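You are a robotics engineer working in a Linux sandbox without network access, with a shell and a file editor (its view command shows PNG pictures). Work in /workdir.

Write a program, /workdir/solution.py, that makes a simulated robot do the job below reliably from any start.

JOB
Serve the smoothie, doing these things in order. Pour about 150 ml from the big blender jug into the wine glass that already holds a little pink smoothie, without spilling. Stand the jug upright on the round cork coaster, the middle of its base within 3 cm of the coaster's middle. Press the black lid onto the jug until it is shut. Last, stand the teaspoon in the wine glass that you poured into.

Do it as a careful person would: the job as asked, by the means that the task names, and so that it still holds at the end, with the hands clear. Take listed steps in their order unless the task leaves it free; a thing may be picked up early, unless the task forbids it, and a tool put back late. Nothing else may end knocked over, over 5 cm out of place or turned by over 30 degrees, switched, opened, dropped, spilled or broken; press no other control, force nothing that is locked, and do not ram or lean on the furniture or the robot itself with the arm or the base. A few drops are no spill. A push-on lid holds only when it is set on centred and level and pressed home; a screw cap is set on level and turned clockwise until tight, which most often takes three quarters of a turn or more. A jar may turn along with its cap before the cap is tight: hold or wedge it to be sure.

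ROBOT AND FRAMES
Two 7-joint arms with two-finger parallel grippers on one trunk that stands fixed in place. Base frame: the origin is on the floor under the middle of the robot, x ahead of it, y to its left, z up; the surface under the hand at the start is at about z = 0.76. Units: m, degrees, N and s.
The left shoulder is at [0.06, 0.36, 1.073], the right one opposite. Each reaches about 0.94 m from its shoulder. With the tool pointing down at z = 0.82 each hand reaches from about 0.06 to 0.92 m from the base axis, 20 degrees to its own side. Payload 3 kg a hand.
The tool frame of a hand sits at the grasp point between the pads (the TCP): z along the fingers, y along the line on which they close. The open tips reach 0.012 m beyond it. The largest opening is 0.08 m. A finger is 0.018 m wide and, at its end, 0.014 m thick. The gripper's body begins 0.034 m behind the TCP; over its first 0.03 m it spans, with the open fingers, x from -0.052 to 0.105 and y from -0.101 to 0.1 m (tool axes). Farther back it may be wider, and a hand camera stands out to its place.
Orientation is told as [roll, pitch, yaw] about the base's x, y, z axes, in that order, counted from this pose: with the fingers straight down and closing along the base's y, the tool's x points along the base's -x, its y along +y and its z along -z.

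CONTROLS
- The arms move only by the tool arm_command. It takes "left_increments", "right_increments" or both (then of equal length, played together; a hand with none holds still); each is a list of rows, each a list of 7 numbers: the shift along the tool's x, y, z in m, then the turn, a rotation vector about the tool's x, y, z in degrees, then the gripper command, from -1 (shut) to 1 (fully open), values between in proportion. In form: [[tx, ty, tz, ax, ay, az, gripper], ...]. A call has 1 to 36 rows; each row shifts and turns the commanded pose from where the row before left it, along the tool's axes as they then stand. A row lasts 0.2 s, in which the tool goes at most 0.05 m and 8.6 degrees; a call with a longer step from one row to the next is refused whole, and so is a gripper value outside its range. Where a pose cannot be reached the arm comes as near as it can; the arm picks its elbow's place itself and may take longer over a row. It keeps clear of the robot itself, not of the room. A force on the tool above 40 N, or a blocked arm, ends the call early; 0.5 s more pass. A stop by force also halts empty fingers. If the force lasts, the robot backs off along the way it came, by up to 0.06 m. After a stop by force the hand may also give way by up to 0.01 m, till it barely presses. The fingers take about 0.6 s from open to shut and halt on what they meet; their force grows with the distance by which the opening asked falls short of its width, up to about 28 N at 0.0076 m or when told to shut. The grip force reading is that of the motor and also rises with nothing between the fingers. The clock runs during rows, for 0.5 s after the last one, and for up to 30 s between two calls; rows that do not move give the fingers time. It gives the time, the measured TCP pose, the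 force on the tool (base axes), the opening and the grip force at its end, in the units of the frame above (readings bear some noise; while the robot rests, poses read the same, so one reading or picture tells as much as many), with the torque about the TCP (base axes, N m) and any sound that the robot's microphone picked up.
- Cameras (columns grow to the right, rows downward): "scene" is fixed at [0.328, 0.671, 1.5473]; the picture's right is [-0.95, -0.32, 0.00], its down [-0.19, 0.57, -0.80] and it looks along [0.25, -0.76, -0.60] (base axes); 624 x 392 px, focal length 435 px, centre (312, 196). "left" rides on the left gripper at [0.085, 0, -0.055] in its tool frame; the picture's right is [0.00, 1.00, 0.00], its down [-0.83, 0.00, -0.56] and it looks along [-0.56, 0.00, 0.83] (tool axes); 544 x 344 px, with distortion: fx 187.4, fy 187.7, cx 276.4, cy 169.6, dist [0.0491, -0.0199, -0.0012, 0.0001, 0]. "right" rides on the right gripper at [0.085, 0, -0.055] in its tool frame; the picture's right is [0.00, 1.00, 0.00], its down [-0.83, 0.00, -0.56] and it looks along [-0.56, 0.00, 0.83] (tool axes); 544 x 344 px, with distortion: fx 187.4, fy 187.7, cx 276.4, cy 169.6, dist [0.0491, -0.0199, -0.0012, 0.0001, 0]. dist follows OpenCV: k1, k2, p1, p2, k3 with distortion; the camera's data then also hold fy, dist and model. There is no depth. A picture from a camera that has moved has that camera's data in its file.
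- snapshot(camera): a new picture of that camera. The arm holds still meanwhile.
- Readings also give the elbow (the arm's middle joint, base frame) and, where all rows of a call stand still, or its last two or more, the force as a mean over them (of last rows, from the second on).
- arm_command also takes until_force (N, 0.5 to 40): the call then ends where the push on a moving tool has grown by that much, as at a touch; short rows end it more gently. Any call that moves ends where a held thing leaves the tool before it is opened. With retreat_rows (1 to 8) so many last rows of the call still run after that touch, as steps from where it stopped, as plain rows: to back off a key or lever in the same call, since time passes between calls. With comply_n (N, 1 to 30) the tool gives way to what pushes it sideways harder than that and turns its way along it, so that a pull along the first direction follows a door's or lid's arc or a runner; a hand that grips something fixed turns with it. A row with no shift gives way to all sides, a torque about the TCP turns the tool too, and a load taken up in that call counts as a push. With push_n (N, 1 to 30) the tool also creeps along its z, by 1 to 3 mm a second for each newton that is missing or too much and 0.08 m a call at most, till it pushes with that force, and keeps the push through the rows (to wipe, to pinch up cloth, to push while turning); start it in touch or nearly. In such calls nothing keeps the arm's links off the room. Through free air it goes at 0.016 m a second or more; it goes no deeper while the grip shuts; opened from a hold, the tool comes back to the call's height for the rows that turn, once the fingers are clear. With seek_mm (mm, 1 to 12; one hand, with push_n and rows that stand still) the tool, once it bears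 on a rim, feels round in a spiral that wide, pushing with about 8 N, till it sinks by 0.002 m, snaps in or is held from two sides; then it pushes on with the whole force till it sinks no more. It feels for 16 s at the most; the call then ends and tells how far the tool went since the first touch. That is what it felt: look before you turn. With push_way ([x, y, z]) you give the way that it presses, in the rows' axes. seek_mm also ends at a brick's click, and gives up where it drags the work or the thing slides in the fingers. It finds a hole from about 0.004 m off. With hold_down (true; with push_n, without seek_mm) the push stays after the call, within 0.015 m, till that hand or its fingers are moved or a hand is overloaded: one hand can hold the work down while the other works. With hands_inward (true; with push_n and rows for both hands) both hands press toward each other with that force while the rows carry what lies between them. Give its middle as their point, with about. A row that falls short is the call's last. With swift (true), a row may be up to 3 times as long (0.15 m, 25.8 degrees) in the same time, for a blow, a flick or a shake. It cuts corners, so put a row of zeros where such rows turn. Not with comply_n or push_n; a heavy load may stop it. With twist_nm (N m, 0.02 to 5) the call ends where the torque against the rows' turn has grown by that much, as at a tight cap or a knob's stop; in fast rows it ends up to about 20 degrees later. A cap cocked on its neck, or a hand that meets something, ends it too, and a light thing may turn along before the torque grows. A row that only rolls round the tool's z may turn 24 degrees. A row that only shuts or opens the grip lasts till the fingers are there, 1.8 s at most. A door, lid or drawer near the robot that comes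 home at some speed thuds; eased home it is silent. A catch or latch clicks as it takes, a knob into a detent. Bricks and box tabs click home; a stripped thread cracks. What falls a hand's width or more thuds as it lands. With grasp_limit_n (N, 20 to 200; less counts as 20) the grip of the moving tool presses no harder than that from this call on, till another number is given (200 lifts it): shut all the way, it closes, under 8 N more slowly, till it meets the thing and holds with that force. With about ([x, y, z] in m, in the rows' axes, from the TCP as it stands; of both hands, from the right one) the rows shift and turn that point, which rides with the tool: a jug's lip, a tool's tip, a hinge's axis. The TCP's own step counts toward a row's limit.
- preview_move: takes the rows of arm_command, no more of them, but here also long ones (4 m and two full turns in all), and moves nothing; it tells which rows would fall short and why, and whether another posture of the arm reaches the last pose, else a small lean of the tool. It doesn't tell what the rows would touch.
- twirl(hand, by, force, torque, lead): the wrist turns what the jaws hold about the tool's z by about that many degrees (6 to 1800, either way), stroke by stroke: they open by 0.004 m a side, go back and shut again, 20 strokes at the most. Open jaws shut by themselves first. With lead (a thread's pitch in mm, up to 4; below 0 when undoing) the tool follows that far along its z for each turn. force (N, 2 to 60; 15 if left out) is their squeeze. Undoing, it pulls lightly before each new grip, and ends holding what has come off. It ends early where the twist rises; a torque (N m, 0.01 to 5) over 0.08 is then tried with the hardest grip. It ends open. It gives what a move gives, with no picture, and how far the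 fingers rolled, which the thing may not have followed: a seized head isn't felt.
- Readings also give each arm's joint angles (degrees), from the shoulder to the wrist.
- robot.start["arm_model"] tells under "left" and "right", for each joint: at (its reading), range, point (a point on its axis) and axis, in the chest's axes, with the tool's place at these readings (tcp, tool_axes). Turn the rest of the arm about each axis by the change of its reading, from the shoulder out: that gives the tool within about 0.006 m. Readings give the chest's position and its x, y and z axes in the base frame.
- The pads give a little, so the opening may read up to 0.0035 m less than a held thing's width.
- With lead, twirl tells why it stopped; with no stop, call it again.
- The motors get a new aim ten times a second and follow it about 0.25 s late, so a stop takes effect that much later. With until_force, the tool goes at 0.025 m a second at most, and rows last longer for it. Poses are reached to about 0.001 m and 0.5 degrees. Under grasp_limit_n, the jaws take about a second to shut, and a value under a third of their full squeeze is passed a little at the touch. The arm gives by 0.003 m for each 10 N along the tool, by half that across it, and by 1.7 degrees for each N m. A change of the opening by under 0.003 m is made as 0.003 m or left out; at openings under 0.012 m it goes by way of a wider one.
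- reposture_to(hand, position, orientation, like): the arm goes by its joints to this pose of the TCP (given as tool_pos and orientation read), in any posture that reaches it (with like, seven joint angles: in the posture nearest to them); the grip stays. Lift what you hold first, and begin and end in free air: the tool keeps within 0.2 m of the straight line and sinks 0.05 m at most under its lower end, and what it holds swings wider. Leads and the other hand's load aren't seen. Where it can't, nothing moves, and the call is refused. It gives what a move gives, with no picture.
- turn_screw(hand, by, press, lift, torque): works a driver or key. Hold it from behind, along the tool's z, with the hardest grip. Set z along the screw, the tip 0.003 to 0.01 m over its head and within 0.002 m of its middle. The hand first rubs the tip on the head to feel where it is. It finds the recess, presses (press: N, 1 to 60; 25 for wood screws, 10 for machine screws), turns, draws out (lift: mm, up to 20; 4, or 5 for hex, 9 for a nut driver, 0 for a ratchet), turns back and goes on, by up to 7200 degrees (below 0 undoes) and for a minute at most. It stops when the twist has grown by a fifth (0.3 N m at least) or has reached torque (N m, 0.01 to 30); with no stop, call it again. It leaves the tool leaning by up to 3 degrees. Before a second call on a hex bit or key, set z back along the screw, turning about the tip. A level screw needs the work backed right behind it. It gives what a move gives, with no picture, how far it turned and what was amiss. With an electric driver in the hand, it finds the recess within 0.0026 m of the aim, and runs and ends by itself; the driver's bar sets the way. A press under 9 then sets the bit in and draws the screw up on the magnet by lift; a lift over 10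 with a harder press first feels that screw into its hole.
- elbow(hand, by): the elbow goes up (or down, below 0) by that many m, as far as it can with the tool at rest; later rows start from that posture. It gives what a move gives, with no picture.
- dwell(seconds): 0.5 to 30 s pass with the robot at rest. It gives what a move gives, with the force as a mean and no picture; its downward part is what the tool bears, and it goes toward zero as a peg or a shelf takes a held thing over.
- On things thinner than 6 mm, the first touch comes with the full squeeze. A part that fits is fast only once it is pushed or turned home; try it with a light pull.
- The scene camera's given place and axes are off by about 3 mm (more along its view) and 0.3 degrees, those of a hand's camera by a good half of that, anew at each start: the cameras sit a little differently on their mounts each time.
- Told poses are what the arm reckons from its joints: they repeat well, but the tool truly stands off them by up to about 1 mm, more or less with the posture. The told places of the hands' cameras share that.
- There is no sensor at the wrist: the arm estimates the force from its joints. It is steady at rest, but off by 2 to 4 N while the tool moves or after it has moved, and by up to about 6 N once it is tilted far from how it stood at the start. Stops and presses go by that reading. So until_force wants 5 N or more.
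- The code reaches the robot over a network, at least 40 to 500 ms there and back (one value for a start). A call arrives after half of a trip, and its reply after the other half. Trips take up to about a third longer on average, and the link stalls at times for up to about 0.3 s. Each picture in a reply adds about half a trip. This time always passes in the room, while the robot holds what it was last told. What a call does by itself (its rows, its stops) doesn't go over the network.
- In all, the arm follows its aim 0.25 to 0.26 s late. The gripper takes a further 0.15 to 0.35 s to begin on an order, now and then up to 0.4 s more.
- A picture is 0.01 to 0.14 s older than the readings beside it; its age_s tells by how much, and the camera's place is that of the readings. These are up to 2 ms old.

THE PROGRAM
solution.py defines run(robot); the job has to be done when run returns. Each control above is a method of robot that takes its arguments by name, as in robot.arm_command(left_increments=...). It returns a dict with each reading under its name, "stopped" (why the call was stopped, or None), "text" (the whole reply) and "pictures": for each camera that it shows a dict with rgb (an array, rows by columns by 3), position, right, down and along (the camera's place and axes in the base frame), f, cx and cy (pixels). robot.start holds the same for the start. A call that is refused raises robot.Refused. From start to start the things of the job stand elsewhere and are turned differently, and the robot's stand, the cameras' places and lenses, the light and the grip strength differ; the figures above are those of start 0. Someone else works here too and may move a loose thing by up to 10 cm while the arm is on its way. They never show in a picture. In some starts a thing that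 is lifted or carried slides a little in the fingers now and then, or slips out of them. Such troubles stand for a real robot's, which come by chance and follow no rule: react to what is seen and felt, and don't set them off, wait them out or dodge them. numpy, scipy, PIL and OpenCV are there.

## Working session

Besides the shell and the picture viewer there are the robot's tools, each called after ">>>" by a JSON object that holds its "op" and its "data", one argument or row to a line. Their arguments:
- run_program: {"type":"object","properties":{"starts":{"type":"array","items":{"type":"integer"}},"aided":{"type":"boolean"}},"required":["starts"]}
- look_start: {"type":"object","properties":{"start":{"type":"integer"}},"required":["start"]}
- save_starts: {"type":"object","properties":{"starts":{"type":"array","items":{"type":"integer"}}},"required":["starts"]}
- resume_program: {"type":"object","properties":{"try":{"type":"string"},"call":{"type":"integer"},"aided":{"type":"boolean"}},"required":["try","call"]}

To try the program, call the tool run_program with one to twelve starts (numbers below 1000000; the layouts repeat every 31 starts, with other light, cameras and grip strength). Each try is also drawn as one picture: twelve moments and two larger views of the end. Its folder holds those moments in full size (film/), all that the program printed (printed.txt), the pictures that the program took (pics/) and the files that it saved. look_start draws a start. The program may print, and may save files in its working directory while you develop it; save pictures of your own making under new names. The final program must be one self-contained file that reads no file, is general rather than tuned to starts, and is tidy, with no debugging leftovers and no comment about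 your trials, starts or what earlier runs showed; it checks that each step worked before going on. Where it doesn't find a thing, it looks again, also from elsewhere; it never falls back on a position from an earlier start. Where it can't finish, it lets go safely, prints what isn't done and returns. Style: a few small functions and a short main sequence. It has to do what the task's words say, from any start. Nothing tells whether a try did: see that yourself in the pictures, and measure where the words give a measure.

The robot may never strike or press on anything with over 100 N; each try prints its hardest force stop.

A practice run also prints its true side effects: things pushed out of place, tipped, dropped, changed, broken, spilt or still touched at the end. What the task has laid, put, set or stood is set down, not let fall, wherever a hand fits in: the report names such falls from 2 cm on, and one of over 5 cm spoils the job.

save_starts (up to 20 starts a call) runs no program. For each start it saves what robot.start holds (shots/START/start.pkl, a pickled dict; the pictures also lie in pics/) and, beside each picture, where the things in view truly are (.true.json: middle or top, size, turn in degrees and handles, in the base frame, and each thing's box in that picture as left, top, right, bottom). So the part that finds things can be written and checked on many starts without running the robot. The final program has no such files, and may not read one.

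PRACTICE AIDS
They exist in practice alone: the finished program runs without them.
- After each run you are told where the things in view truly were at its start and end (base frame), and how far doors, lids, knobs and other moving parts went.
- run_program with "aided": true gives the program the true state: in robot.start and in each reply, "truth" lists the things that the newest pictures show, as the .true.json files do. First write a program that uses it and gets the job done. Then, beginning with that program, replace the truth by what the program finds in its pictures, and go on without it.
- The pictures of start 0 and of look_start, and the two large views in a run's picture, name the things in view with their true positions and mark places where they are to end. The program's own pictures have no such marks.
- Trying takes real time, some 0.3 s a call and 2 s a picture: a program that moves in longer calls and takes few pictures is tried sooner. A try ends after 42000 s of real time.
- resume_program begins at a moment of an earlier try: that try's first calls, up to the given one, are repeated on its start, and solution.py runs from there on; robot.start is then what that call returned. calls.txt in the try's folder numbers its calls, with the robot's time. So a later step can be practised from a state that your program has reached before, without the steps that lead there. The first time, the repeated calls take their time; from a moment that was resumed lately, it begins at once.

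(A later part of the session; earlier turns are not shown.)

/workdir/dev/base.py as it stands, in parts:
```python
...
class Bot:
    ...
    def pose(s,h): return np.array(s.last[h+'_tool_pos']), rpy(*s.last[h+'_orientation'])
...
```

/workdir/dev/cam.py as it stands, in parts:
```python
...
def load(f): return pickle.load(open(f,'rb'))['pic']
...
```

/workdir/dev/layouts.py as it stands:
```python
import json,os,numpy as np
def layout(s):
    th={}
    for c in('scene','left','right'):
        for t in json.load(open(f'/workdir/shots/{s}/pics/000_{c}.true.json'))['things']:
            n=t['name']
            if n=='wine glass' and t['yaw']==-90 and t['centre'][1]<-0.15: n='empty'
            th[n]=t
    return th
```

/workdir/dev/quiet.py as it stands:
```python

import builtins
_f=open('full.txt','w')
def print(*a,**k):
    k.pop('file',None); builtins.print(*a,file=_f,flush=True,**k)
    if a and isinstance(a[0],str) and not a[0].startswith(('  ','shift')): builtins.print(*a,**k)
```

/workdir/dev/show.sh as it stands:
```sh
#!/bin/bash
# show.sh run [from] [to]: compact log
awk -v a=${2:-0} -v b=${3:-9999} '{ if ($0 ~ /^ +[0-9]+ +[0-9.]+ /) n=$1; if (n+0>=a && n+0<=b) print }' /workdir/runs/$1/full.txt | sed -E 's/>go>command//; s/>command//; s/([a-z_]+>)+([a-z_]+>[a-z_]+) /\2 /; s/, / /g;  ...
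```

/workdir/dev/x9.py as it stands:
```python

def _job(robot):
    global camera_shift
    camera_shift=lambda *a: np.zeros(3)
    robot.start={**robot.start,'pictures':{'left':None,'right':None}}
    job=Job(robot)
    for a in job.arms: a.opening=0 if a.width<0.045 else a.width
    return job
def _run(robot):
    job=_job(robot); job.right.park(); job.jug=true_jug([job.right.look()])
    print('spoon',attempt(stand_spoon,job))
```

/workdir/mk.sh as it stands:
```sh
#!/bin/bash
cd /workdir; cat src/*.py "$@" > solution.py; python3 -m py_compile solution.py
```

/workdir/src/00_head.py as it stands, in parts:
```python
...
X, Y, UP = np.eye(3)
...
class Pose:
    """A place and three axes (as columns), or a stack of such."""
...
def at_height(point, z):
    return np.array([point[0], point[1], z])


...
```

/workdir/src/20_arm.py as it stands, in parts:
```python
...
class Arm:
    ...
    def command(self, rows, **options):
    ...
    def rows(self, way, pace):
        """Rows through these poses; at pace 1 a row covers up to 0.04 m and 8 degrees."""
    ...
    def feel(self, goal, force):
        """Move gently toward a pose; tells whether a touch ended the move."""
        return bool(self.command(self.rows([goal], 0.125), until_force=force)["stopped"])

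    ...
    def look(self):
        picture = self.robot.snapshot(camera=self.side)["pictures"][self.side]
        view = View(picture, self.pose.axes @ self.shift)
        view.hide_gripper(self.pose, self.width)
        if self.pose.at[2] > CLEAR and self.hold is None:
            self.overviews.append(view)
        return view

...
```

```bash
cd /workdir && W=190 dev/show.sh 037_start2 0 9999 | grep -n -i -E "shut_jug|LID|Trouble|take_lid|find_lid" | head -120
```

```text
124:  140 214.6 shut_jug>come r 2 p [0.4215 -0.238 1.1401] q [-14 -40 18 146 38 72 -91] F [-0.9 1.4 0.6] w 0.0656 0.1  
134:  150 227.6 take_lid>jaws l 1 p [0.4993 0.5498 1.3006] q [-25 -12 1 98 0 94 -74] F [-0.4 0.0 -0.9] w 0.08 0.0  
135:      find_lid fit 0.53  [0.529 0.304 0.76 ] 0
138:      find_lid fit 0.66  [0.526 0.301 0.76 ] 0
139:  155 234.9 shut_jug>take_lid l 1 p [0.5262 0.301 0.8747] q [-4 8 11 143 -3 30 9] F [-0.8 -1.1 -0.8] w 0.08 0.0  
140:  156 238.7 take_lid>feel l 16 p [0.5256 0.3008 0.7948] q [-2 20 7 142 -8 18 13] F [-0.4 -1.4 -0.7] w 0.08 0.0  
142:  158 242.8 take_lid>rise l 8 p [0.5259 0.3012 1.1004] q [-3 -15 10 130 3 65 5] F [-1.1 0.1 -2.4] w 0.0388 36.9  
147:  163 248.8 attempt>shut_jug l 2 p [0.4599 -0.0007 1.0345] q [11 1 31 123 0 56 42] F [-0.9 -0.3 -1.8] w 0.0388 36.9  
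148:  164 250.7 shut_jug>feel l 7 p [0.4612 -0.0009 1.0134] q [12 3 31 125 -2 53 43] F [0.0 -0.9 0.0] w 0.0388 37.0 STOP 7 (left hand): the force on the tool changed by as much 
149:LID touch [0. 0. 0.] 0.2474
150:  165 254.2 attempt>shut_jug l 15 p [0.4623 -0.0019 1.0102] q [12 3 31 125 -2 52 43] F [-2.0 0.0 29.3] w 0.0381 36.7  
151:LID pressed [ 0.0016 -0.001   0.2442] 
152:  166 255.2 attempt>shut_jug l 2 p [0.4636 0.0001 1.0189] q [11 3 30 124 -1 54 42] F [-2.7 -1.2 -2.3] w 0.0381 37.0  
153:  167 256.1 attempt>shut_jug l 1 p [0.467 -0.0005 1.0337] q [11 2 30 123 -1 55 42] F [-0.5 -1.4 -2.3] w 0.0381 36.7  
154:  168 257.5 shut_jug>feel l 6 p [0.4664 -0.0003 1.0246] q [12 2 30 124 -2 54 42] F [0.1 -0.4 -0.7] w 0.0381 37.0 STOP 4 (left hand): the force on the tool changed by as much 
155:LID touch [5. 0. 0.] 0.2586
156:  169 258.4 attempt>shut_jug l 2 p [0.4637 0.0029 1.0339] q [11 1 30 124 0 55 42] F [-0.6 -1.3 -1.2] w 0.0381 36.5  
157:  170 259.8 shut_jug>feel l 6 p [0.4635 0.0034 1.0247] q [12 1 30 124 -1 54 42] F [-0.4 1.0 0.7] w 0.0381 37.6 STOP 4 (left hand): the force on the tool changed by as much 
158:LID touch [3. 4. 0.] 0.2587
159:  171 260.7 attempt>shut_jug l 2 p [0.4582 0.0033 1.0338] q [12 0 30 125 0 55 42] F [1.3 -0.9 -0.9] w 0.0381 36.8  
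160:  172 262.0 shut_jug>feel l 6 p [0.4584 0.0033 1.0249] q [12 0 30 125 0 54 42] F [-0.5 -0.7 -2.1] w 0.0381 37.4 STOP 4 (left hand): the force on the tool changed by as much 
161:LID touch [-2.  4.  0.] 0.2589
162:  173 263.0 attempt>shut_jug l 2 p [0.4551 -0.0008 1.034] q [12 0 30 124 0 55 42] F [0.4 1.0 -1.3] w 0.0381 36.8  
163:  174 264.4 shut_jug>feel l 7 p [0.4551 -0.0011 1.0248] q [12 1 30 125 0 54 42] F [-0.2 -0.6 0.5] w 0.0381 36.9 STOP 4 (left hand): the force on the tool changed by as much 
164:LID touch [-5.  0.  0.] 0.2588
165:  175 265.3 attempt>shut_jug l 2 p [0.4584 -0.0048 1.0343] q [12 1 30 123 -1 55 43] F [-1.4 0.5 -1.3] w 0.0381 37.4  
166:  176 266.7 shut_jug>feel l 7 p [0.4584 -0.0054 1.0248] q [12 2 30 124 -1 54 43] F [-1.1 -0.2 -1.8] w 0.0381 37.4 STOP 4 (left hand): the force on the tool changed by as much 
167:LID touch [-3. -4.  0.] 0.2588
168:  177 267.7 attempt>shut_jug l 2 p [0.4629 -0.0047 1.0338] q [12 2 30 123 -1 55 43] F [-0.6 -0.4 -2.6] w 0.0381 37.0  
169:  178 269.0 shut_jug>feel l 6 p [0.4636 -0.0057 1.0246] q [12 2 30 123 -2 54 43] F [-1.3 0.6 -1.4] w 0.0381 36.8 STOP 4 (left hand): the force on the tool changed by as much 
170:LID touch [ 3. -4.  0.] 0.2586
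171:  179 270.0 attempt>shut_jug l 2 p [0.4707 -0.0002 1.0332] q [12 2 30 122 -2 56 42] F [-1.3 0.4 -0.9] w 0.0381 36.7  
172:  180 271.3 shut_jug>feel l 6 p [0.4714 -0.0016 1.0246] q [12 3 30 122 -2 55 42] F [-0.4 -1.2 1.0] w 0.0381 37.1 STOP 4 (left hand): the force on the tool changed by as much 
173:LID touch [10.  0.  0.] 0.2586
174:  181 272.3 attempt>shut_jug l 2 p [0.4682 0.0049 1.0343] q [12 1 30 123 -1 56 41] F [-1.7 0.6 -1.5] w 0.0381 37.2  
175:  182 273.6 shut_jug>feel l 7 p [0.4693 0.0051 1.0247] q [12 2 29 124 -2 54 42] F [-0.1 -0.8 -0.2] w 0.0381 37.2 STOP 4 (left hand): the force on the tool changed by as much 
176:LID touch [9. 5. 0.] 0.2587
177:  183 274.6 attempt>shut_jug l 2 p [0.4647 0.0075 1.0341] q [12 0 29 124 0 56 41] F [-0.1 -1.6 -1.1] w 0.0381 36.9  
178:  184 276.0 shut_jug>feel l 7 p [0.4655 0.0073 1.0245] q [12 1 29 124 -1 54 42] F [-0.7 -0.4 -0.3] w 0.0381 36.9 STOP 4 (left hand): the force on the tool changed by as much 
179:LID touch [5. 9. 0.] 0.2585
180:  185 277.0 attempt>shut_jug l 2 p [0.4609 0.0091 1.0338] q [12 0 29 125 0 55 41] F [-0.9 -1.0 -1.4] w 0.0381 37.2  
181:  186 278.3 shut_jug>feel l 6 p [0.4605 0.0095 1.0248] q [12 0 29 125 0 54 41] F [-0.5 -0.8 -0.8] w 0.0381 36.8 STOP 4 (left hand): the force on the tool changed by as much 
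182:LID touch [ 0. 10.  0.] 0.2588
183:  187 279.2 attempt>shut_jug l 2 p [0.4556 0.0074 1.0338] q [12 -1 30 125 0 55 41] F [-0.5 0.6 -1.0] w 0.0381 36.7  
184:  188 280.5 shut_jug>feel l 6 p [0.4558 0.0072 1.0249] q [12 0 30 126 0 54 42] F [-0.7 -1.2 1.9] w 0.0381 36.8 STOP 4 (left hand): the force on the tool changed by as much 
185:LID touch [-5.  9.  0.] 0.2589
186:  189 281.5 attempt>shut_jug l 2 p [0.4516 0.0045 1.0338] q [12 -1 30 126 0 55 42] F [1.7 -0.8 -1.4] w 0.0381 37.3  
187:  190 282.8 shut_jug>feel l 6 p [0.4518 0.0043 1.0248] q [13 0 30 126 0 54 42] F [-0.3 -0.9 -0.5] w 0.0381 37.5 STOP 4 (left hand): the force on the tool changed by as much 
188:LID touch [-9.  5.  0.] 0.2588
189:  191 283.8 attempt>shut_jug l 2 p [0.4514 -0.0014 1.0336] q [13 0 30 125 0 55 42] F [-0.3 1.1 -0.2] w 0.0381 36.8  
190:  192 285.1 shut_jug>feel l 6 p [0.4507 -0.0008 1.0248] q [13 0 30 126 0 54 43] F [0.1 0.1 0.4] w 0.0381 36.8 STOP 4 (left hand): the force on the tool changed by as much 
191:LID touch [-10.   0.   0.] 0.2588
192:  193 286.0 attempt>shut_jug l 2 p [0.4518 -0.0054 1.0335] q [13 0 30 124 0 55 43] F [0.8 -0.6 -1.9] w 0.0381 36.8  
193:  194 287.4 shut_jug>feel l 6 p [0.4523 -0.0061 1.0248] q [13 1 30 125 -1 54 43] F [-0.3 -0.4 -0.9] w 0.0381 37.2 STOP 4 (left hand): the force on the tool changed by as much 
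194:LID touch [-9. -5.  0.] 0.2588
195:  195 288.3 attempt>shut_jug l 2 p [0.456 -0.0095 1.0339] q [13 1 30 123 -1 56 44] F [-0.5 0.3 -2.1] w 0.0381 36.7  
196:  196 289.6 shut_jug>feel l 6 p [0.4555 -0.0091 1.0248] q [13 2 30 124 -1 54 44] F [-0.8 0.1 0.6] w 0.0381 37.1 STOP 4 (left hand): the force on the tool changed by as much 
197:LID touch [-5. -9.  0.] 0.2588
198:  197 290.6 attempt>shut_jug l 2 p [0.4612 -0.011 1.034] q [13 2 30 122 -2 56 44] F [0.0 -0.6 -0.8] w 0.0381 36.9  
199:  198 292.0 shut_jug>feel l 7 p [0.4605 -0.0117 1.0246] q [13 3 30 123 -1 54 43] F [-0.8 -0.2 -1.1] w 0.0381 36.8 STOP 5 (left hand): the force on the tool changed by as much 
200:LID touch [ -0. -10.   0.] 0.2586
201:  199 293.1 attempt>shut_jug l 2 p [0.466 -0.0086 1.0342] q [13 2 29 122 -2 56 43] F [-1.2 -0.1 -1.5] w 0.0381 36.7  
202:  200 294.5 shut_jug>feel l 7 p [0.4659 -0.0101 1.0248] q [13 3 29 122 -2 54 43] F [-0.7 -0.4 0.9] w 0.0381 37.2 STOP 4 (left hand): the force on the tool changed by as much 
203:LID touch [ 5. -9.  0.] 0.2588
204:  201 295.4 attempt>shut_jug l 2 p [0.4686 -0.0052 1.034] q [13 2 29 122 -1 56 42] F [-2.4 -1.1 -0.9] w 0.0381 36.8  
205:  202 296.9 shut_jug>feel l 7 p [0.4698 -0.0058 1.0244] q [13 3 29 122 -2 54 43] F [-1.2 -1.4 0.1] w 0.0381 36.7 STOP 4 (left hand): the force on the tool changed by as much 
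206:LID touch [ 9. -5.  0.] 0.2584
207:Trouble: the lid did not snap shut.
223:  218 333.1 shut_jug>come r 2 p [0.4203 -0.2374 1.1399] q [-14 -40 18 146 39 72 -92] F [-1.1 1.5 0.4] w 0.0596 0.0  
233:  228 345.3 take_lid>jaws l 1 p [0.5004 0.55 1.2999] q [-24 -12 1 98 0 94 -73] F [-0.9 0.0 -1.6] w 0.08 0.1  
234:      find_lid fit 0.54  [0.526 0.306 0.76 ] 0
237:      find_lid fit 0.66  [0.524 0.302 0.76 ] 0
238:  233 351.9 shut_jug>take_lid l 1 p [0.5241 0.302 0.8743] q [-4 7 11 144 -3 29 9] F [-0.6 -0.5 1.5] w 0.08 0.0  
239:  234 355.7 take_lid>feel l 16 p [0.5243 0.3017 0.7948] q [-2 20 7 142 -8 18 13] F [0.1 0.7 -0.7] w 0.08 0.1  
241:  236 359.4 take_lid>rise l 8 p [0.5249 0.3013 1.1001] q [-3 -15 10 131 3 64 5] F [-0.7 -0.3 -1.7] w 0.039 37.2  
246:  241 365.4 attempt>shut_jug l 2 p [0.4624 -0.002 1.0341] q [11 1 31 123 -1 56 42] F [-1.0 -0.9 -0.9] w 0.0389 37.1  
247:  242 367.2 shut_jug>feel l 7 p [0.4629 -0.0026 1.0134] q [11 3 31 124 -2 53 43] F [0.0 1.5 -0.3] w 0.0389 37.2 STOP 7 (left hand): the force on the tool changed by as much 
248:LID touch [0. 0. 0.] 0.2474
249:  243 370.8 attempt>shut_jug l 15 p [0.4637 -0.0035 1.0102] q [12 4 31 124 -2 52 44] F [-3.2 2.9 29.8] w 0.0381 36.7  
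250:LID pressed [ 0.0013 -0.0009  0.2442] 
251:  244 371.8 attempt>shut_jug l 2 p [0.4653 -0.0016 1.0191] q [11 3 31 124 -2 54 43] F [-2.0 -1.3 -3.0] w 0.0381 37.6  
252:  245 372.5 attempt>shut_jug l 1 p [0.4688 -0.002 1.0338] q [11 2 30 122 -2 56 43] F [0.4 -1.0 -2.2] w 0.0381 37.4  
253:  246 373.8 shut_jug>feel l 6 p [0.4683 -0.0027 1.0246] q [11 3 30 123 -2 54 43] F [-0.8 -0.1 0.3] w 0.0381 36.9 STOP 4 (left hand): the force on the tool changed by as much 
254:LID touch [5. 0. 0.] 0.2586
255:  247 374.8 attempt>shut_jug l 2 p [0.4647 0.0019 1.0337] q [11 1 30 123 -1 56 42] F [0.0 -1.1 -2.0] w 0.0381 37.7  
256:  248 376.1 shut_jug>feel l 6 p [0.4647 0.0023 1.0245] q [11 2 30 124 -2 54 43] F [-0.9 1.3 0.1] w 0.0381 37.0 STOP 4 (left hand): the force on the tool changed by as much 
257:LID touch [3. 4. 0.] 0.2585
258:  249 377.0 attempt>shut_jug l 2 p [0.4603 0.0009 1.0333] q [12 0 30 124 -1 55 42] F [-1.2 -0.3 -0.6] w 0.0381 36.9  
259:  250 378.9 shut_jug>feel l 6 p [0.4602 0.0007 1.0105] q [12 2 30 125 -2 52 43] F [0.6 -0.2 -0.2] w 0.0381 36.5 STOP 6 (left hand): the force on the tool changed by as much 
260:LID touch [-2.  4.  0.] 0.2445
261:  251 382.5 attempt>shut_jug l 15 p [0.4609 0.0001 1.0101] q [12 3 30 125 -2 52 43] F [-2.4 -0.1 28.6] w 0.0381 36.7  
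262:LID pressed [-0.0015  0.0027  0.2441] 
263:  252 383.4 attempt>shut_jug l 2 p [0.4567 -0.0008 1.0195] q [12 1 30 125 -2 53 43] F [2.6 -0.2 -2.2] w 0.0381 36.8  
264:  253 384.2 attempt>shut_jug l 1 p [0.4572 -0.0023 1.0335] q [12 1 30 124 0 56 43] F [0.3 -0.7 -1.1] w 0.0381 36.4  
265:  254 385.6 shut_jug>feel l 6 p [0.457 -0.0024 1.0244] q [12 1 30 124 -1 55 43] F [-0.9 -0.9 0.3] w 0.0381 37.4 STOP 4 (left hand): the force on the tool changed by as much 
266:LID touch [-5.  0.  0.] 0.2584
267:  255 386.5 attempt>shut_jug l 2 p [0.4601 -0.0072 1.0335] q [12 2 30 123 -1 56 43] F [0.1 0.8 -1.6] w 0.0381 37.3  
268:  256 387.9 shut_jug>feel l 6 p [0.4589 -0.0074 1.0247] q [12 2 30 124 -1 54 44] F [-0.1 0.0 0.5] w 0.0381 37.0 STOP 4 (left hand): the force on the tool changed by as much 
269:LID touch [-3. -4.  0.] 0.2587
270:  257 388.8 attempt>shut_jug l 2 p [0.4664 -0.006 1.0337] q [12 2 30 122 -1 56 43] F [-0.6 -0.9 -1.8] w 0.0381 37.0  
271:  258 390.1 shut_jug>feel l 6 p [0.4661 -0.007 1.025] q [12 3 30 122 -2 55 43] F [-0.1 -0.6 -1.5] w 0.0381 37.3 STOP 4 (left hand): the force on the tool changed by as much 
272:LID touch [ 3. -4.  0.] 0.259
273:  259 391.1 attempt>shut_jug l 2 p [0.4722 -0.0021 1.0342] q [12 3 30 121 -2 56 42] F [-1.0 -1.3 -1.3] w 0.0381 37.0  
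274:  260 392.4 shut_jug>feel l 7 p [0.4724 -0.0019 1.0248] q [12 3 30 122 -2 55 43] F [-0.5 0.2 0.5] w 0.0381 37.3 STOP 4 (left hand): the force on the tool changed by as much 
275:LID touch [10.  0.  0.] 0.2588
276:  261 393.4 attempt>shut_jug l 2 p [0.4705 0.002 1.034] q [12 2 30 122 -1 56 42] F [0.0 -0.9 -1.1] w 0.0381 37.2  
277:  262 394.8 shut_jug>feel l 7 p [0.4712 0.0023 1.0249] q [12 3 29 123 -2 54 42] F [-0.5 0.4 -1.4] w 0.0381 37.2 STOP 4 (left hand): the force on the tool changed by as much 
278:LID touch [9. 5. 0.] 0.2589
279:  263 395.8 attempt>shut_jug l 2 p [0.4672 0.0062 1.0329] q [12 1 29 124 -1 55 41] F [-0.6 0.1 -0.9] w 0.0381 37.5  
280:  264 397.1 shut_jug>feel l 6 p [0.4676 0.0062 1.0247] q [12 2 29 124 -1 54 42] F [-1.4 0.2 -1.6] w 0.0381 36.9 STOP 4 (left hand): the force on the tool changed by as much 
281:LID touch [5. 9. 0.] 0.2587
282:  265 398.1 attempt>shut_jug l 2 p [0.4619 0.0076 1.0336] q [12 0 29 124 0 55 41] F [-0.2 -0.2 -1.2] w 0.0381 36.9  
283:  266 399.4 shut_jug>feel l 6 p [0.4618 0.0077 1.0248] q [12 1 29 125 -1 54 42] F [-1.4 0.2 -0.1] w 0.0381 37.1 STOP 4 (left hand): the force on the tool changed by as much 
284:LID touch [ 0. 10.  0.] 0.2588
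285:  267 400.4 attempt>shut_jug l 2 p [0.4579 0.0053 1.0336] q [12 0 30 125 0 55 42] F [-1.0 0.3 -1.9] w 0.0381 36.5  
286:  268 401.7 shut_jug>feel l 6 p [0.4567 0.0053 1.0249] q [12 0 30 125 0 54 42] F [-0.4 0.5 -0.3] w 0.0381 37.3 STOP 4 (left hand): the force on the tool changed by as much 
287:LID touch [-5.  9.  0.] 0.2589
288:  269 402.6 attempt>shut_jug l 2 p [0.4544 0.003 1.0337] q [12 0 30 125 0 56 42] F [0.6 0.4 -1.4] w 0.0381 36.9  
289:  270 404.0 shut_jug>feel l 6 p [0.4536 0.0019 1.0246] q [13 0 30 125 0 54 42] F [-0.5 -0.2 -0.7] w 0.0381 37.4 STOP 4 (left hand): the force on the tool changed by as much 
290:LID touch [-9.  5.  0.] 0.2586
```

```bash
cd /workdir && grep -h -i -E "HEARD|LID " runs/03*/full.txt runs/02*/printed.txt 2>/dev/null | cut -c1-260 | head -80; cat runs/037_start2/printed.txt | tail -30
```

```text
      find_lid fit 0.60  [0.527 0.302 0.76 ] 0
      find_lid fit 0.69  [0.526 0.302 0.76 ] 0
LID touch [0. 0. 0.] 0.2479
   27  46.2 attempt>shut_jug>command l 15 p [0.619, -0.0502, 1.0049] q [19, 30, 21, 88, -12, 63, 43] F [-2.0, -1.1, 29.0] w 0.0382 23.9  HEARD snap
LID pressed [ 0.0013 -0.0024  0.2449] snap
lid True
      find_lid fit 0.56  [0.478 0.253 0.76 ] 0
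      find_lid fit 0.68  [0.476 0.252 0.76 ] 0
LID touch [0. 0. 0.] 0.2476
   28  51.0 attempt>shut_jug>command l 15 p [0.5515, -0.1673, 1.0051] q [24, 38, 31, 79, -20, 68, 58] F [-4.7, 1.0, 28.6] w 0.0382 44.6  HEARD snap
LID pressed [-0.0001 -0.002   0.2451] snap
lid True
Not done: pouring 150 ml into the glass; standing the jug on the coaster; pressing the lid on; standing the spoon in the glass.
      find_lid fit 0.53  [0.529 0.304 0.76 ] 0
      find_lid fit 0.66  [0.526 0.301 0.76 ] 0
LID touch [0. 0. 0.] 0.2474
LID pressed [ 0.0016 -0.001   0.2442] 
LID touch [5. 0. 0.] 0.2586
LID touch [3. 4. 0.] 0.2587
LID touch [-2.  4.  0.] 0.2589
LID touch [-5.  0.  0.] 0.2588
LID touch [-3. -4.  0.] 0.2588
LID touch [ 3. -4.  0.] 0.2586
LID touch [10.  0.  0.] 0.2586
LID touch [9. 5. 0.] 0.2587
LID touch [5. 9. 0.] 0.2585
LID touch [ 0. 10.  0.] 0.2588
LID touch [-5.  9.  0.] 0.2589
LID touch [-9.  5.  0.] 0.2588
LID touch [-10.   0.   0.] 0.2588
LID touch [-9. -5.  0.] 0.2588
LID touch [-5. -9.  0.] 0.2588
LID touch [ -0. -10.   0.] 0.2586
LID touch [ 5. -9.  0.] 0.2588
LID touch [ 9. -5.  0.] 0.2584
Trouble: the lid did not snap shut.
      find_lid fit 0.54  [0.526 0.306 0.76 ] 0
      find_lid fit 0.66  [0.524 0.302 0.76 ] 0
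LID touch [0. 0. 0.] 0.2474
LID pressed [ 0.0013 -0.0009  0.2442] 
LID touch [5. 0. 0.] 0.2586
LID touch [3. 4. 0.] 0.2585
LID touch [-2.  4.  0.] 0.2445
LID pressed [-0.0015  0.0027  0.2441] 
LID touch [-5.  0.  0.] 0.2584
LID touch [-3. -4.  0.] 0.2587
LID touch [ 3. -4.  0.] 0.259
LID touch [10.  0.  0.] 0.2588
LID touch [9. 5. 0.] 0.2589
LID touch [5. 9. 0.] 0.2587
LID touch [ 0. 10.  0.] 0.2588
LID touch [-5.  9.  0.] 0.2589
LID touch [-9.  5.  0.] 0.2586
LID touch [-10.   0.   0.] 0.2586
LID touch [-9. -5.  0.] 0.2588
LID touch [-5. -9.  0.] 0.2587
LID touch [ -0. -10.   0.] 0.2586
LID touch [ 5. -9.  0.] 0.2585
LID touch [ 9. -5.  0.] 0.2585
Trouble: the lid did not snap shut.
      find_lid fit 0.56  [0.527 0.308 0.76 ] 0
      find_lid fit 0.68  [0.525 0.305 0.76 ] 0
LID touch [0. 0. 0.] 0.2475
  323 492.9 attempt>shut_jug>command l 15 p [0.4649, -0.0036, 1.0111] q [11, 4, 31, 124, -3, 52, 44] F [-5.0, 1.4, 28.4] w 0.0382 37.2  HEARD snap
LID pressed [ 0.0009 -0.0016  0.2451] snap
   34  76.2 tip_to>carry>go>command l 8 p [0.5294, 0.218, 1.1889] q [-20, -34, 48, 146, -88, 49, -69] F [1.0, -2.6, -0.8] w 0.0 15.3 STOP stopped in row 6 (left hand): the held thing left the tool; the comman HEARD thud
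FAILED Failed('the lid was not found')
    lid = close_in(left, find_lid, "lid", lambda lid: left.come(down(lid.at + 0.13 * UP)))
<run_path>.Failed: the lid was not found
FAILED Failed('the lid was not found')
    lid = close_in(left, find_lid, "lid", lambda lid: left.come(down(lid.at + 0.13 * UP)))
<run_path>.Failed: the lid was not found
lid [0.5272 0.2543 0.76  ]
   68 342.5 command l 15 p [0.4703, 0.0618, 1.0109] q [16, -3, 20, 132, 1, 51, 35] F [0.5, -2.1, 29.2] w 0.0382 21.3  HEARD snap
LID touch [5. 0. 0.] 0.2586
LID touch [3. 4. 0.] 0.2585
LID touch [-2.  4.  0.] 0.2445
LID pressed [-0.0015  0.0027  0.2441] 
LID touch [-5.  0.  0.] 0.2584
LID touch [-3. -4.  0.] 0.2587
LID touch [ 3. -4.  0.] 0.259
LID touch [10.  0.  0.] 0.2588
LID touch [9. 5. 0.] 0.2589
LID touch [5. 9. 0.] 0.2587
LID touch [ 0. 10.  0.] 0.2588
LID touch [-5.  9.  0.] 0.2589
LID touch [-9.  5.  0.] 0.2586
LID touch [-10.   0.   0.] 0.2586
LID touch [-9. -5.  0.] 0.2588
LID touch [-5. -9.  0.] 0.2587
LID touch [ -0. -10.   0.] 0.2586
LID touch [ 5. -9.  0.] 0.2585
LID touch [ 9. -5.  0.] 0.2585
Trouble: the lid did not snap shut.
LID touch [0. 0. 0.] 0.2475
LID pressed [ 0.0009 -0.0016  0.2451] snap
SPOON skew 36 []
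REFUSED 356 reposture_to it found no way there; nothing moved 
REFUSED 357 reposture_to it found no way there; nothing moved 
REFUSED 358 reposture_to it found no way there; nothing moved 
Trouble: the left hand can't reach where it should.
Trouble: the spoon was not found.
Trouble: the spoon was not found.
Not done: standing the spoon in the glass.
```

```bash
cd /workdir && cat dev/jugdata.py dev/lab.py dev/aid.py; cat runs/037_start2/calls.txt | sed -n 155,170p; python3 - <<'E'
import pickle
L=pickle.load(open('/workdir/runs/037_start2/log.pkl','rb'))
for e in L:
    if 150<e['n']<230:
        for t in e['pic']['truth'] or []:
            if any(k in str(t.get('name')) for k in('jug','lid')): print(e['n'],{k:v for k,v in t.items() if k!='box'})
E
```

```text
from lab import *
G={}; exec(src('00','10','20','30','35')+open('/workdir/dev/aid.py').read(),G); globals().update({k:v for k,v in G.items() if not k.startswith('__')})
def jug_truth(e):
    for t in e['pic']['truth'] or []:
        if t['name']=='blender jug':
            if t.get('tilt',0)<1: return standing(np.array(t['centre'])+0.031*toward(t['yaw'])-0.1125*UP,t['yaw'])
            return jugfull(t)
def entries(runs):
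    out=[]
    for r in runs:
        try: out+=load_run(r)
        except Exception as x: print(r,repr(x))
    return out
import sys,pickle,json,glob,os; sys.path.insert(0,'/workdir/dev')
import numpy as np, cv2
np.set_printoptions(precision=4, suppress=True, linewidth=200)
from cam import tile
from layouts import layout
def src(*names):
    return ''.join(open(f).read() for n in names for f in sorted(glob.glob(f'/workdir/src/{n}*.py')))
def start(s): return pickle.load(open(f'/workdir/shots/{s}/start.pkl','rb'))
def canvas(v,k=2): return cv2.resize(v.picture['rgb'][...,::-1],None,fx=k,fy=k,interpolation=cv2.INTER_CUBIC)
def dots(im,v,P,col=(0,255,0),k=2,r=1):
    for u in v.pixels(np.asarray(P,float).reshape(-1,3)):
        if np.all(np.abs(u)<3000): cv2.circle(im,tuple(int(round(a)) for a in (u+0.5)*k-0.5),r,col,-1)
    return im
def start_view(G,st,h):
    from scipy.spatial.transform import Rotation
    P=G['Pose'](st[h+'_tool_pos'],Rotation.from_euler('xyz',st[h+'_orientation'],degrees=True).as_matrix()@np.diag([-1.,1,-1])); w=st[h+'_gripper_width']
    v=G['View'](st['pictures'][h],P.axes@G['camera_shift'](st['pictures'][h],P,w)); v.hide_gripper(P,w); return v
def load_run(name):
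    d=f'/workdir/runs/{name}'; L=pickle.load(open(d+'/log.pkl','rb'))
    F=sorted(f for f in glob.glob(d+'/pics/*.png') if not os.path.basename(f).startswith('000'))
    F=F[len(F)-len(L):]
    for e,f in zip(L,F):
        assert e['cam'] in f,(f,e['cam']); e['file']=f; e['run']=name
    return L
def pose_of(G,r,h):
    from scipy.spatial.transform import Rotation
    return G['Pose'](r[h+'_tool_pos'],Rotation.from_euler('xyz',r[h+'_orientation'],degrees=True).as_matrix()@np.diag([-1.,1,-1]))
def view_of(G,e,hide=True):
    p=dict(e['pic']); p['rgb']=cv2.imread(e['file'])[...,::-1]; h=e['cam']
    if h=='scene': return G['View'](p)
    P=pose_of(G,e['r'],h); v=G['View'](p,P.axes@e['shift']); v.tool=P
    if hide: v.hide_gripper(P,e['r'][h+'_gripper_width'])
    return v
def grid(ims,cols,out='a'):
    h=max(i.shape[0] for i in ims); w=max(i.shape[1] for i in ims); M=np.zeros((-(-len(ims)//cols)*h,cols*w,3),np.uint8)
    for k,i in enumerate(ims): r,c=divmod(k,cols); M[r*h:r*h+i.shape[0],c*w:c*w+i.shape[1]]=i
    cv2.imwrite(f'/workdir/v/{out}.png',M)
def label(im,t):
    im=np.ascontiguousarray(im); cv2.putText(im,str(t),(3,14),0,0.5,(0,255,255),1); return im

# ---- practice only: truth in place of the finders
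def _t(views,name,ok=lambda t:True):
    for v in views:
        for t in v.picture['truth'] or []:
            if t['name']==name and ok(t): return t
def jugfull(t):
    from scipy.optimize import least_squares
    c=np.array(t['centre']); d=np.array(t['handles'][0])-c
    M=lambda x: turn(x[0]*UP)@turn(x[1]*Y)@turn(x[2]*X)
    def res(x):
        R=M(x)
        return np.r_[(R@[-0.088,0,0.042]-d)/0.0005,((x[0]-t['yaw']+180)%360-180)/0.3*max(0.1,abs(np.cos(np.radians(x[1])))),(np.degrees(np.arccos(min(1,R[2,2])))-t['tilt'])/0.3,x[2]/20]
    R=M(least_squares(res,[t['yaw'],t['tilt']*0.9,0.5]).x)
    return Pose(c+R@[0.031,0,-0.1125],R)
def true_jug(views,*a):
    t=_t(views,'blender jug')
    return t and standing(np.array(t['centre'])+0.031*toward(t['yaw'])-0.1125*UP,t['yaw'])
def true_hold(views,left):
    t=_t(views,'blender jug')
    if t is None: print('no jug truth'); return left.hold
    J=jugfull(t); h=left.pose.inverse()@J; g=h.inverse()
    print('        jug tilt %.1f heading %.1f'%(J.tilt,J.heading),'tcp',g.at,'z',g.axes[:,2].round(2),'y',g.axes[:,1].round(2),'w',left.width)
    return h
def true_glass(views,*a):
    t=_t(views,'wine glass',lambda t:not(t['yaw']==-90 and t['centre'][1]<-0.15))
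    return t and standing(at_height(t['centre'],TABLE),0)
def true_coaster(views):
    t=_t(views,'coaster')
    return t and standing(at_height(t['centre'],TABLE+0.006),0)
def true_lid(views):
    t=_t(views,'blender lid')
    return t and standing(at_height(t['handles'][0],TABLE),0)
def true_spoon(views):
    t=_t(views,'teaspoon')
    return t and standing(at_height(t['centre'],TABLE),t['yaw']+180)
155 234.9 s arm_command
156 238.7 s arm_command
157 240.4 s arm_command
158 242.8 s arm_command
159 245.3 s arm_command
160 245.3 s snapshot
161 247.2 s arm_command
162 247.2 s snapshot
163 248.8 s arm_command
164 250.7 s arm_command
165 254.2 s arm_command
166 255.2 s arm_command
167 256.1 s arm_command
168 257.5 s arm_command
169 258.4 s arm_command
170 259.8 s arm_command
151 {'name': 'blender jug', 'centre': [0.437, 0.019, 0.879], 'size': [0.205, 0.143, 0.225], 'yaw': -39.0, 'tilt': 0, 'foot_top_z': [0.766, 0.991], 'handles': [[0.369, 0.074, 0.921]]}
154 {'name': 'blender jug', 'centre': [0.437, 0.019, 0.879], 'size': [0.205, 0.143, 0.225], 'yaw': -39.0, 'tilt': 0, 'foot_top_z': [0.766, 0.991], 'handles': [[0.369, 0.074, 0.921]]}
154 {'name': 'blender lid', 'centre': [0.528, 0.292, 0.782], 'size': [0.162, 0.147, 0.045], 'yaw': -90.0, 'tilt': 0, 'foot_top_z': [0.76, 0.805], 'handles': [[0.528, 0.3, 0.795]]}
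160 {'name': 'blender jug', 'centre': [0.437, 0.019, 0.879], 'size': [0.205, 0.143, 0.225], 'yaw': -39.0, 'tilt': 0, 'foot_top_z': [0.766, 0.991], 'handles': [[0.369, 0.074, 0.921]]}
160 {'name': 'blender lid', 'centre': [0.467, -0.009, 1.052], 'size': [0.162, 0.147, 0.045], 'yaw': -90.0, 'tilt': 0, 'foot_top_z': [1.029, 1.075], 'handles': [[0.467, -0.001, 1.065]]}
162 {'name': 'blender jug', 'centre': [0.437, 0.019, 0.879], 'size': [0.205, 0.143, 0.225], 'yaw': -39.0, 'tilt': 0, 'foot_top_z': [0.766, 0.991], 'handles': [[0.369, 0.074, 0.921]]}
162 {'name': 'blender lid', 'centre': [0.463, -0.009, 1.052], 'size': [0.162, 0.147, 0.045], 'yaw': -90.0, 'tilt': 0, 'foot_top_z': [1.029, 1.075], 'handles': [[0.463, -0.002, 1.064]]}
219 {'name': 'blender jug', 'centre': [0.438, 0.018, 0.879], 'size': [0.205, 0.143, 0.225], 'yaw': -39.0, 'tilt': 0, 'foot_top_z': [0.766, 0.991], 'handles': [[0.37, 0.073, 0.921]]}
221 {'name': 'blender jug', 'centre': [0.438, 0.018, 0.879], 'size': [0.205, 0.143, 0.225], 'yaw': -39.0, 'tilt': 0, 'foot_top_z': [0.766, 0.991], 'handles': [[0.37, 0.073, 0.921]]}
223 {'name': 'blender jug', 'centre': [0.438, 0.018, 0.879], 'size': [0.205, 0.143, 0.225], 'yaw': -39.0, 'tilt': 0, 'foot_top_z': [0.766, 0.991], 'handles': [[0.37, 0.073, 0.921]]}
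225 {'name': 'blender jug', 'centre': [0.438, 0.018, 0.879], 'size': [0.205, 0.143, 0.225], 'yaw': -39.0, 'tilt': 0, 'foot_top_z': [0.766, 0.991], 'handles': [[0.37, 0.073, 0.921]]}
227 {'name': 'blender jug', 'centre': [0.438, 0.018, 0.879], 'size': [0.205, 0.143, 0.225], 'yaw': -39.0, 'tilt': 0, 'foot_top_z': [0.766, 0.991], 'handles': [[0.37, 0.073, 0.921]]}
229 {'name': 'blender jug', 'centre': [0.438, 0.018, 0.879], 'size': [0.205, 0.143, 0.225], 'yaw': -39.0, 'tilt': 0, 'foot_top_z': [0.766, 0.991], 'handles': [[0.37, 0.073, 0.921]]}
```

```bash
cd /workdir && cat > dev/x12.py <<'E'

def _run(robot):
    job=_job(robot); left=job.left; left.opening=0
    J=np.array([0.4611,-0.0005,0.766]); ax=left.pose.axes
    def touch(dx,dy):
        over=Pose(J+[dx/1000,dy/1000,0.268],ax)
        left.command(left.rows([Pose(at_height(left.pose.at,over.at[2]),ax),over],0.3)+[np.zeros(6)]*2)
        left.heard=''
        left.feel(over+-0.03*UP,5)
        print('T',dx,dy,((left.pose.at-J)*1000).round(1),left.heard)
    for dx in (-8,-7,-6,-5,-4,-2,0,1,2,3): touch(dx,0)
    for dy in (-5,-4,-3,-2,2,3,4,5): touch(-2.4,dy)
    touch(-2.4,0)
    v=job.right.look()
    print([(t['name'],t['centre'],t['tilt'],t.get('handles')) for t in v.picture['truth'] if 'blender' in t['name']])
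    for f in (10,15,20,25,30):
        left.command([np.zeros(6)]*8,push_n=f); print('P',f,((left.pose.at-J)*1000).round(1),left.heard)
E
./mk.sh dev/log.py dev/quiet.py dev/x9.py dev/x12.py
```

```text
(no output)
```

>>> {"op": "resume_program", "data": {
  "try": "037_start2",
  "call": 163,
  "aided": true
}}

```text
start 2: the program ran to its end; ended at 318 s after 44 calls; force stops 0; side effects: jug/cap is still touched; picture: runs/038_start2/film.png
truly, at the start (base frame, m): blender jug middle [0.646, -0.046, 0.873], turned 90.0 degrees; wine glass middle [0.937, -0.017, 0.86], turned -133.0 degrees; coaster middle [0.464, -0.001, 0.763], turned 15.0 degrees; teaspoon middle [0.498, -0.152, 0.767], turned 109.0 degrees; wine glass middle [0.725, -0.245, 0.86], turned -90.0 degrees
truly, at the end (base frame, m): blender jug middle [0.438, 0.017, 0.879], turned -39.0 degrees; wine glass middle [0.937, -0.017, 0.86], turned -133.0 degrees; coaster middle [0.466, -0.002, 0.763], turned 14.0 degrees; teaspoon middle [0.498, -0.152, 0.767], turned 109.0 degrees; blender lid middle [0.462, -0.01, 1.0], turned -90.0 degrees; wine glass middle [0.725, -0.245, 0.86], turned -90.0 degrees; shot glass of chia seeds middle [0.778, -0.108, 0.798], turned -90.0 degrees; shot glass of sesame seeds middle [0.841, -0.063, 0.798], turned -90.0 degrees
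T -8 0 [ -7.3   0.2 258.9] 
T -7 0 [ -7.1   0.1 256.2] 
T -6 0 [ -5.7  -0.3 256.2] 
T -5 0 [ -4.7   0.1 254.5] 
T -4 0 [ -3.9   0.3 250. ] 
T -2 0 [ -2.2   0.3 250.2] 
T 0 0 [  0.6  -0.3 246.8] 
T 1 0 [  1.   -0.2 246.8] 
T 2 0 [  1.1  -1.  246.2] 
T 3 0 [  3.8   1.3 259. ] 
T -2.4 -5 [ -2.5  -5.7 259.3] 
T -2.4 -4 [ -2.2  -3.1 246.6] 
T -2.4 -3 [ -2.3  -3.2 246.5] 
T -2.4 -2 [ -2.4  -1.2 246.1] 
T -2.4 2 [ -1.9   1.4 246.1] 
T -2.4 3 [ -2.4   3.3 258.8] 
T -2.4 4 [ -2.1   4.3 259.4] 
T -2.4 5 [ -3.4   5.4 258.7] 
T -2.4 0 [ -2.   -0.6 246.3] 
P 10 [ -2.1  -0.8 246. ] 
P 15 [ -1.9  -1.3 245.7] 
P 20 [ -1.6  -1.4 245. ] snap
P 25 [ -1.4  -1.8 245. ] snap
P 30 [ -1.2  -1.9 245. ] snap
```

```bash
cd /workdir && W=220 dev/show.sh 037_start2 325 375; cat dev/kin.py dev/p11.py
```

```text
  325 496.9 attempt>shut_jug>_let2>let_go l 4 p [0.464 -0.0011 1.0666] q [11 -1 31 120 1 61 41] F [-0.9 -0.8 0.1] w 0.08 0.0  
  326 497.8 attempt>shut_jug>_let2>let_go l 1 p [0.4636 -0.0038 1.0816] q [11 -2 31 119 1 62 41] F [-0.7 0.2 -1.8] w 0.08 0.1  
  327 499.0 come>rise l 3 p [0.4636 -0.0038 1.1805] q [11 -5 30 107 2 76 40] F [-0.4 -0.6 -0.9] w 0.08 0.0  
  328 501.6 come>swing l 0 p [0.3996 0.4803 1.2196] q [-18 -36 -1 131 0 85 -39] F [0.6 0.1 -0.4] w 0.08 0.0  
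      find_glass fit 0.08 NO [ 0.643 -0.239  0.76 ] 0
  330 503.5 come>swing l 0 p [0.3402 0.3795 1.3197] q [-4 -44 0 121 0 104 -14] F [-0.2 -0.2 -0.5] w 0.08 0.0  
      find_glass fit 0.21 NO [ 0.938 -0.016  0.76 ] 0
  332 506.3 come>swing l 0 p [0.6203 0.4202 1.2505] q [-4 1 -2 91 0 88 -76] F [-1.9 -0.2 -1.0] w 0.08 0.0  
      find_glass fit 0.44  [ 0.94 -0.01  0.76] 0
  334 507.8 come>rise r 2 p [0.4205 -0.2386 1.1796] q [-14 -40 16 141 36 76 -89] F [0.1 0.1 -1.9] w 0.0596 0.1  
  335 509.7 come>swing r 0 p [0.3997 -0.4804 1.22] q [-18 -36 -1 130 0 85 -39] F [-0.1 0.5 1.0] w 0.0596 0.0  
  336 510.9 take_spoon>jaws r 1 p [0.3998 -0.4802 1.22] q [-18 -36 -1 130 0 85 -39] F [0.0 0.5 0.9] w 0.0496 0.0  
      find_spoon fit 0.67  [ 0.496 -0.145  0.76 ] -75
  338 514.9 come>swing r 0 p [0.4979 -0.1487 1.1801] q [16 -14 9 118 2 76 60] F [-0.5 0.9 0.2] w 0.0496 0.0  
  339 517.0 approach>come r 8 p [0.497 -0.1498 0.9835] q [15 -4 10 137 1 47 61] F [-1.1 0.8 1.3] w 0.0496 0.0  
  340 522.2 approach>feel r 23 p [0.497 -0.1495 0.8732] q [16 10 10 140 -3 30 64] F [-0.5 0.6 1.0] w 0.0496 0.0  
      find_spoon fit 0.83  [ 0.497 -0.148  0.76 ] -72
SPOON skew 36 []
  342 523.4 stand_spoon>take_spoon r 1 p [0.4986 -0.1531 0.863] q [16 11 9 140 -4 29 64] F [-1.0 -0.1 1.4] w 0.0496 0.2  
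  343 527.6 take_spoon>feel r 18 p [0.4988 -0.1529 0.773] q [18 25 6 138 -8 17 67] F [0.2 0.7 2.6] w 0.0496 0.0  
  344 528.9 take>jaws r 1 p [0.4988 -0.1529 0.773] q [18 25 6 138 -8 17 67] F [0.3 0.7 2.0] w 0.0019 37.2  
  345 531.8 come>rise r 11 p [0.4994 -0.1536 1.1809] q [15 -14 9 118 2 76 59] F [-1.1 0.1 -0.8] w 0.0019 36.6  
  346 535.9 come>swing r 0 p [0.5202 0.0006 1.1802] q [55 -11 -22 126 53 39 -82] F [-0.6 1.0 -2.8] w 0.0019 36.7  
  347 536.9 hand_over_spoon>come r 2 p [0.5203 -0.0007 1.1492] q [56 -10 -22 128 58 37 -88] F [0.3 0.5 -2.2] w 0.0019 37.0  
  348 538.0 hand_over_spoon>jaws l 1 p [0.6203 0.4199 1.2503] q [-4 1 -2 91 0 88 -76] F [0.6 -0.2 -1.7] w 0.04 0.0  
  349 541.9 come>swing l 0 p [0.538 0.0999 1.1904] q [79 -6 -70 124 79 84 59] F [0.6 -0.2 -1.0] w 0.04 0.1  
  350 543.3 stand_spoon>hand_over_spoon l 4 p [0.5268 0.0419 1.1838] q [82 -4 -66 124 84 80 58] F [-0.1 0.4 -0.3] w 0.04 0.1  
  351 544.6 take>jaws l 1 p [0.5263 0.0419 1.1838] q [81 -4 -66 124 84 80 59] F [-1.7 0.3 -0.5] w 0.0027 36.6  
  352 546.0 attempt>stand_spoon>hand_over_spoon>_let2>let_go>jaws r 1 p [0.5201 -0.0005 1.1497] q [56 -10 -22 128 58 37 -88] F [-0.1 0.0 -2.5] w 0.0476 0.2  
  353 547.3 attempt>stand_spoon>hand_over_spoon>_let2>let_go r 4 p [0.5108 -0.0528 1.1945] q [53 -19 -24 131 48 42 -82] F [-0.2 2.0 -3.4] w 0.0476 0.2  
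  354 548.9 stand_spoon>hand_over_spoon l 5 p [0.5248 0.1925 1.2431] q [69 -22 -66 124 63 84 68] F [0.1 -1.7 -1.0] w 0.0024 37.7  
  355 551.7 come>swing r 0 p [0.4003 -0.48 1.2201] q [-18 -36 -1 131 0 85 -39] F [-0.9 1.8 -0.3] w 0.0476 0.1  
REFUSED 356 reposture_to it found no way there; nothing moved 
REFUSED 357 reposture_to it found no way there; nothing moved 
REFUSED 358 reposture_to it found no way there; nothing moved 
  359 557.4 approach>come l 11 p [0.6569 0.1117 1.2483] q [-70 -48 72 116 94 49 119] F [-0.4 0.4 0.2] w 0.0024 37.1  
  360 558.2 approach>come l 2 p [0.6567 0.1118 1.2485] q [-68 -45 72 116 91 46 118] F [-1.2 0.4 -0.7] w 0.0024 37.4  
  361 559.0 approach>come l 2 p [0.6569 0.1121 1.2485] q [-68 -45 72 116 91 46 118] F [-0.8 0.8 -0.4] w 0.0024 37.4  
Trouble: the left hand can't reach where it should.
  362 562.9 come>swing l 0 p [0.4651 0.3058 1.2297] q [7 -31 0 128 0 77 8] F [1.3 -1.1 0.5] w 0.0024 36.9  
  363 563.9 lay_down>come l 2 p [0.4654 0.3056 1.1802] q [7 -32 1 135 -1 70 8] F [-0.6 -1.6 -0.6] w 0.0024 37.5  
  364 571.6 lay_down>feel l 36 p [0.4639 0.306 1.0025] q [7 -22 1 155 -1 41 9] F [-0.1 -0.7 -1.0] w 0.0024 37.2  
  365 578.7 lay_down>feel l 35 p [0.4629 0.3062 0.8515] q [5 2 2 159 -6 12 13] F [-1.5 0.6 -1.6] w 0.0024 36.9 STOP 33 (left hand): the force on the tool changed by as muc 
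  366 580.3 attempt>recover>lay_down>_let2>let_go>jaws l 1 p [0.4627 0.3059 0.8516] q [5 2 2 159 -6 12 13] F [-1.1 0.3 0.1] w 0.0605 0.1  
  367 581.6 attempt>recover>lay_down>_let2>let_go l 4 p [0.4547 0.3058 0.9214] q [6 -12 2 160 -2 25 10] F [-2.1 -1.5 -1.4] w 0.0605 0.1  
  368 583.6 come>rise l 7 p [0.4544 0.3065 1.1803] q [6 -34 2 137 0 70 8] F [-0.4 0.7 -2.5] w 0.0605 0.0  
  369 585.4 come>swing l 0 p [0.3997 0.4805 1.2198] q [-18 -36 -1 131 0 85 -39] F [0.0 0.3 -2.3] w 0.0605 0.2  
      find_glass fit 0.13 NO [ 0.64  -0.236  0.76 ] 0
  371 587.5 come>swing l 0 p [0.3403 0.3796 1.32] q [-4 -44 0 121 0 103 -14] F [-0.7 0.1 -1.6] w 0.0605 0.0  
      find_glass fit 0.18 NO [ 0.64  -0.306  0.76 ] 0
  373 590.4 come>swing l 0 p [0.6206 0.4202 1.2496] q [-4 2 -2 90 0 89 -76] F [-0.6 -0.2 -0.7] w 0.0605 0.2  
      find_glass fit 0.36  [ 0.941 -0.012  0.76 ] 0
  375 592.3 take_spoon>jaws r 1 p [0.4002 -0.4799 1.2197] q [-18 -36 -1 131 0 85 -39] F [-1.1 1.5 1.2] w 0.0506 0.0  
      find_spoon fit 0.05 NO [ 0.888 -0.19   0.76 ] 24
import numpy as np, pickle
from scipy.spatial.transform import Rotation as Rot
def skew(a): return np.array([[0,-a[2],a[1]],[a[2],0,-a[0]],[-a[1],a[0],0]])
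class Kin:
    def __init__(s,start,h):
        m=start['arm_model'][h]; c=np.array(start['chest position'])
        s.at=np.array(m['at']); s.lim=np.array(m['range']); s.pt=np.array(m['point'])+c
        s.ax=np.array(m['axis']); s.ax/=np.linalg.norm(s.ax,axis=1)[:,None]
        s.tcp=np.array(m['tcp'])+c; s.R=np.array(m['tool_axes']).T
        s.K=[skew(a) for a in s.ax]; s.K2=[k@k for k in s.K]
    def fk(s,q):
        R=np.eye(3); t=np.zeros(3); P=np.zeros((7,3)); A=np.zeros((7,3))
        for i,d in enumerate(np.radians(q-s.at)):
            P[i]=R@s.pt[i]+t; A[i]=R@s.ax[i]
            R=R@(np.eye(3)+np.sin(d)*s.K[i]+(1-np.cos(d))*s.K2[i]); t=P[i]-R@s.pt[i]
        return R@s.tcp+t,R@s.R,P,A
    def ik(s,p,R,q,margin=3,it=60):
        q=np.array(q,float); lo,hi=s.lim[:,0]+margin,s.lim[:,1]-margin
        for k in range(it):
            x,X,P,A=s.fk(q)
            e=np.r_[p-x,0.3*Rot.from_matrix(R@X.T).as_rotvec()]
            if np.linalg.norm(e)<3e-4: return q
            J=np.r_[np.cross(A,x-P).T,0.3*A.T]
            for _ in range(3):
                dq=np.degrees(J.T@np.linalg.solve(J@J.T+4e-4*np.eye(6),e))
                bad=((q<=lo)&(dq<0))|((q>=hi)&(dq>0))
                if not bad.any(): break
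                J[:,bad]=0
            q=np.clip(q+dq*min(1,25/(np.abs(dq).max()+1e-9)),lo,hi)
        return None
    def margin(s,q): return np.minimum(q-s.lim[:,0],s.lim[:,1]-q).min()
from lab import *
from kin import Kin
G={}; exec(src('00','10','20','30','35','40'),G); globals().update({k:v for k,v in G.items() if not k.startswith('__')})
class A(Arm):
    def __init__(s,side): s.side=side; s.sign=1 if side=='right' else -1
l=A('left'); K=Kin(start(0),'left'); print(K.lim.T)
def dipped(g,h,tip):
    hd=l.bearing(g); al=down(g,hd,LEAN).axes[:,2]; return down(g+h*UP-SPOON_REACH*al,hd+180,-tip)
for s in sorted(range(31),key=lambda s:l.reach(np.array(layout(s)['wine glass']['centre'])))[::-1][:12]:
    g=at_height(layout(s)['wine glass']['centre'],TABLE); tip=np.interp(l.reach(g),[0.8,0.96],[10,55]); out=[]
    over=l.aloft(dipped(g,0.3,tip),1.25); q=K.ik(over.at,over.axes,l.posture(over)); q0=q
    for h in(0.3,0.24,0.1):
        P=dipped(g,h,tip); q=K.ik(P.at,P.axes,q if q is not None else l.posture(P)); out.append(None if q is None else q.round().astype(int).tolist())
    print(s,'reach %.2f tip %.0f'%(l.reach(g),tip),None if q0 is None else q0.round(),out[0],out[2])
    if s==21:
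        qa=np.array([57,-19,-49,118,45,80,78.]); a=K.fk(qa)[0]; b=over.at
        for t in np.linspace(0,1,9):
            p=K.fk(qa+t*(q0-qa))[0]; u=np.clip((p-a)@(b-a)/((b-a)@(b-a)),0,1); print('   ',p.round(3),np.linalg.norm(p-a-u*(b-a)).round(3))
```

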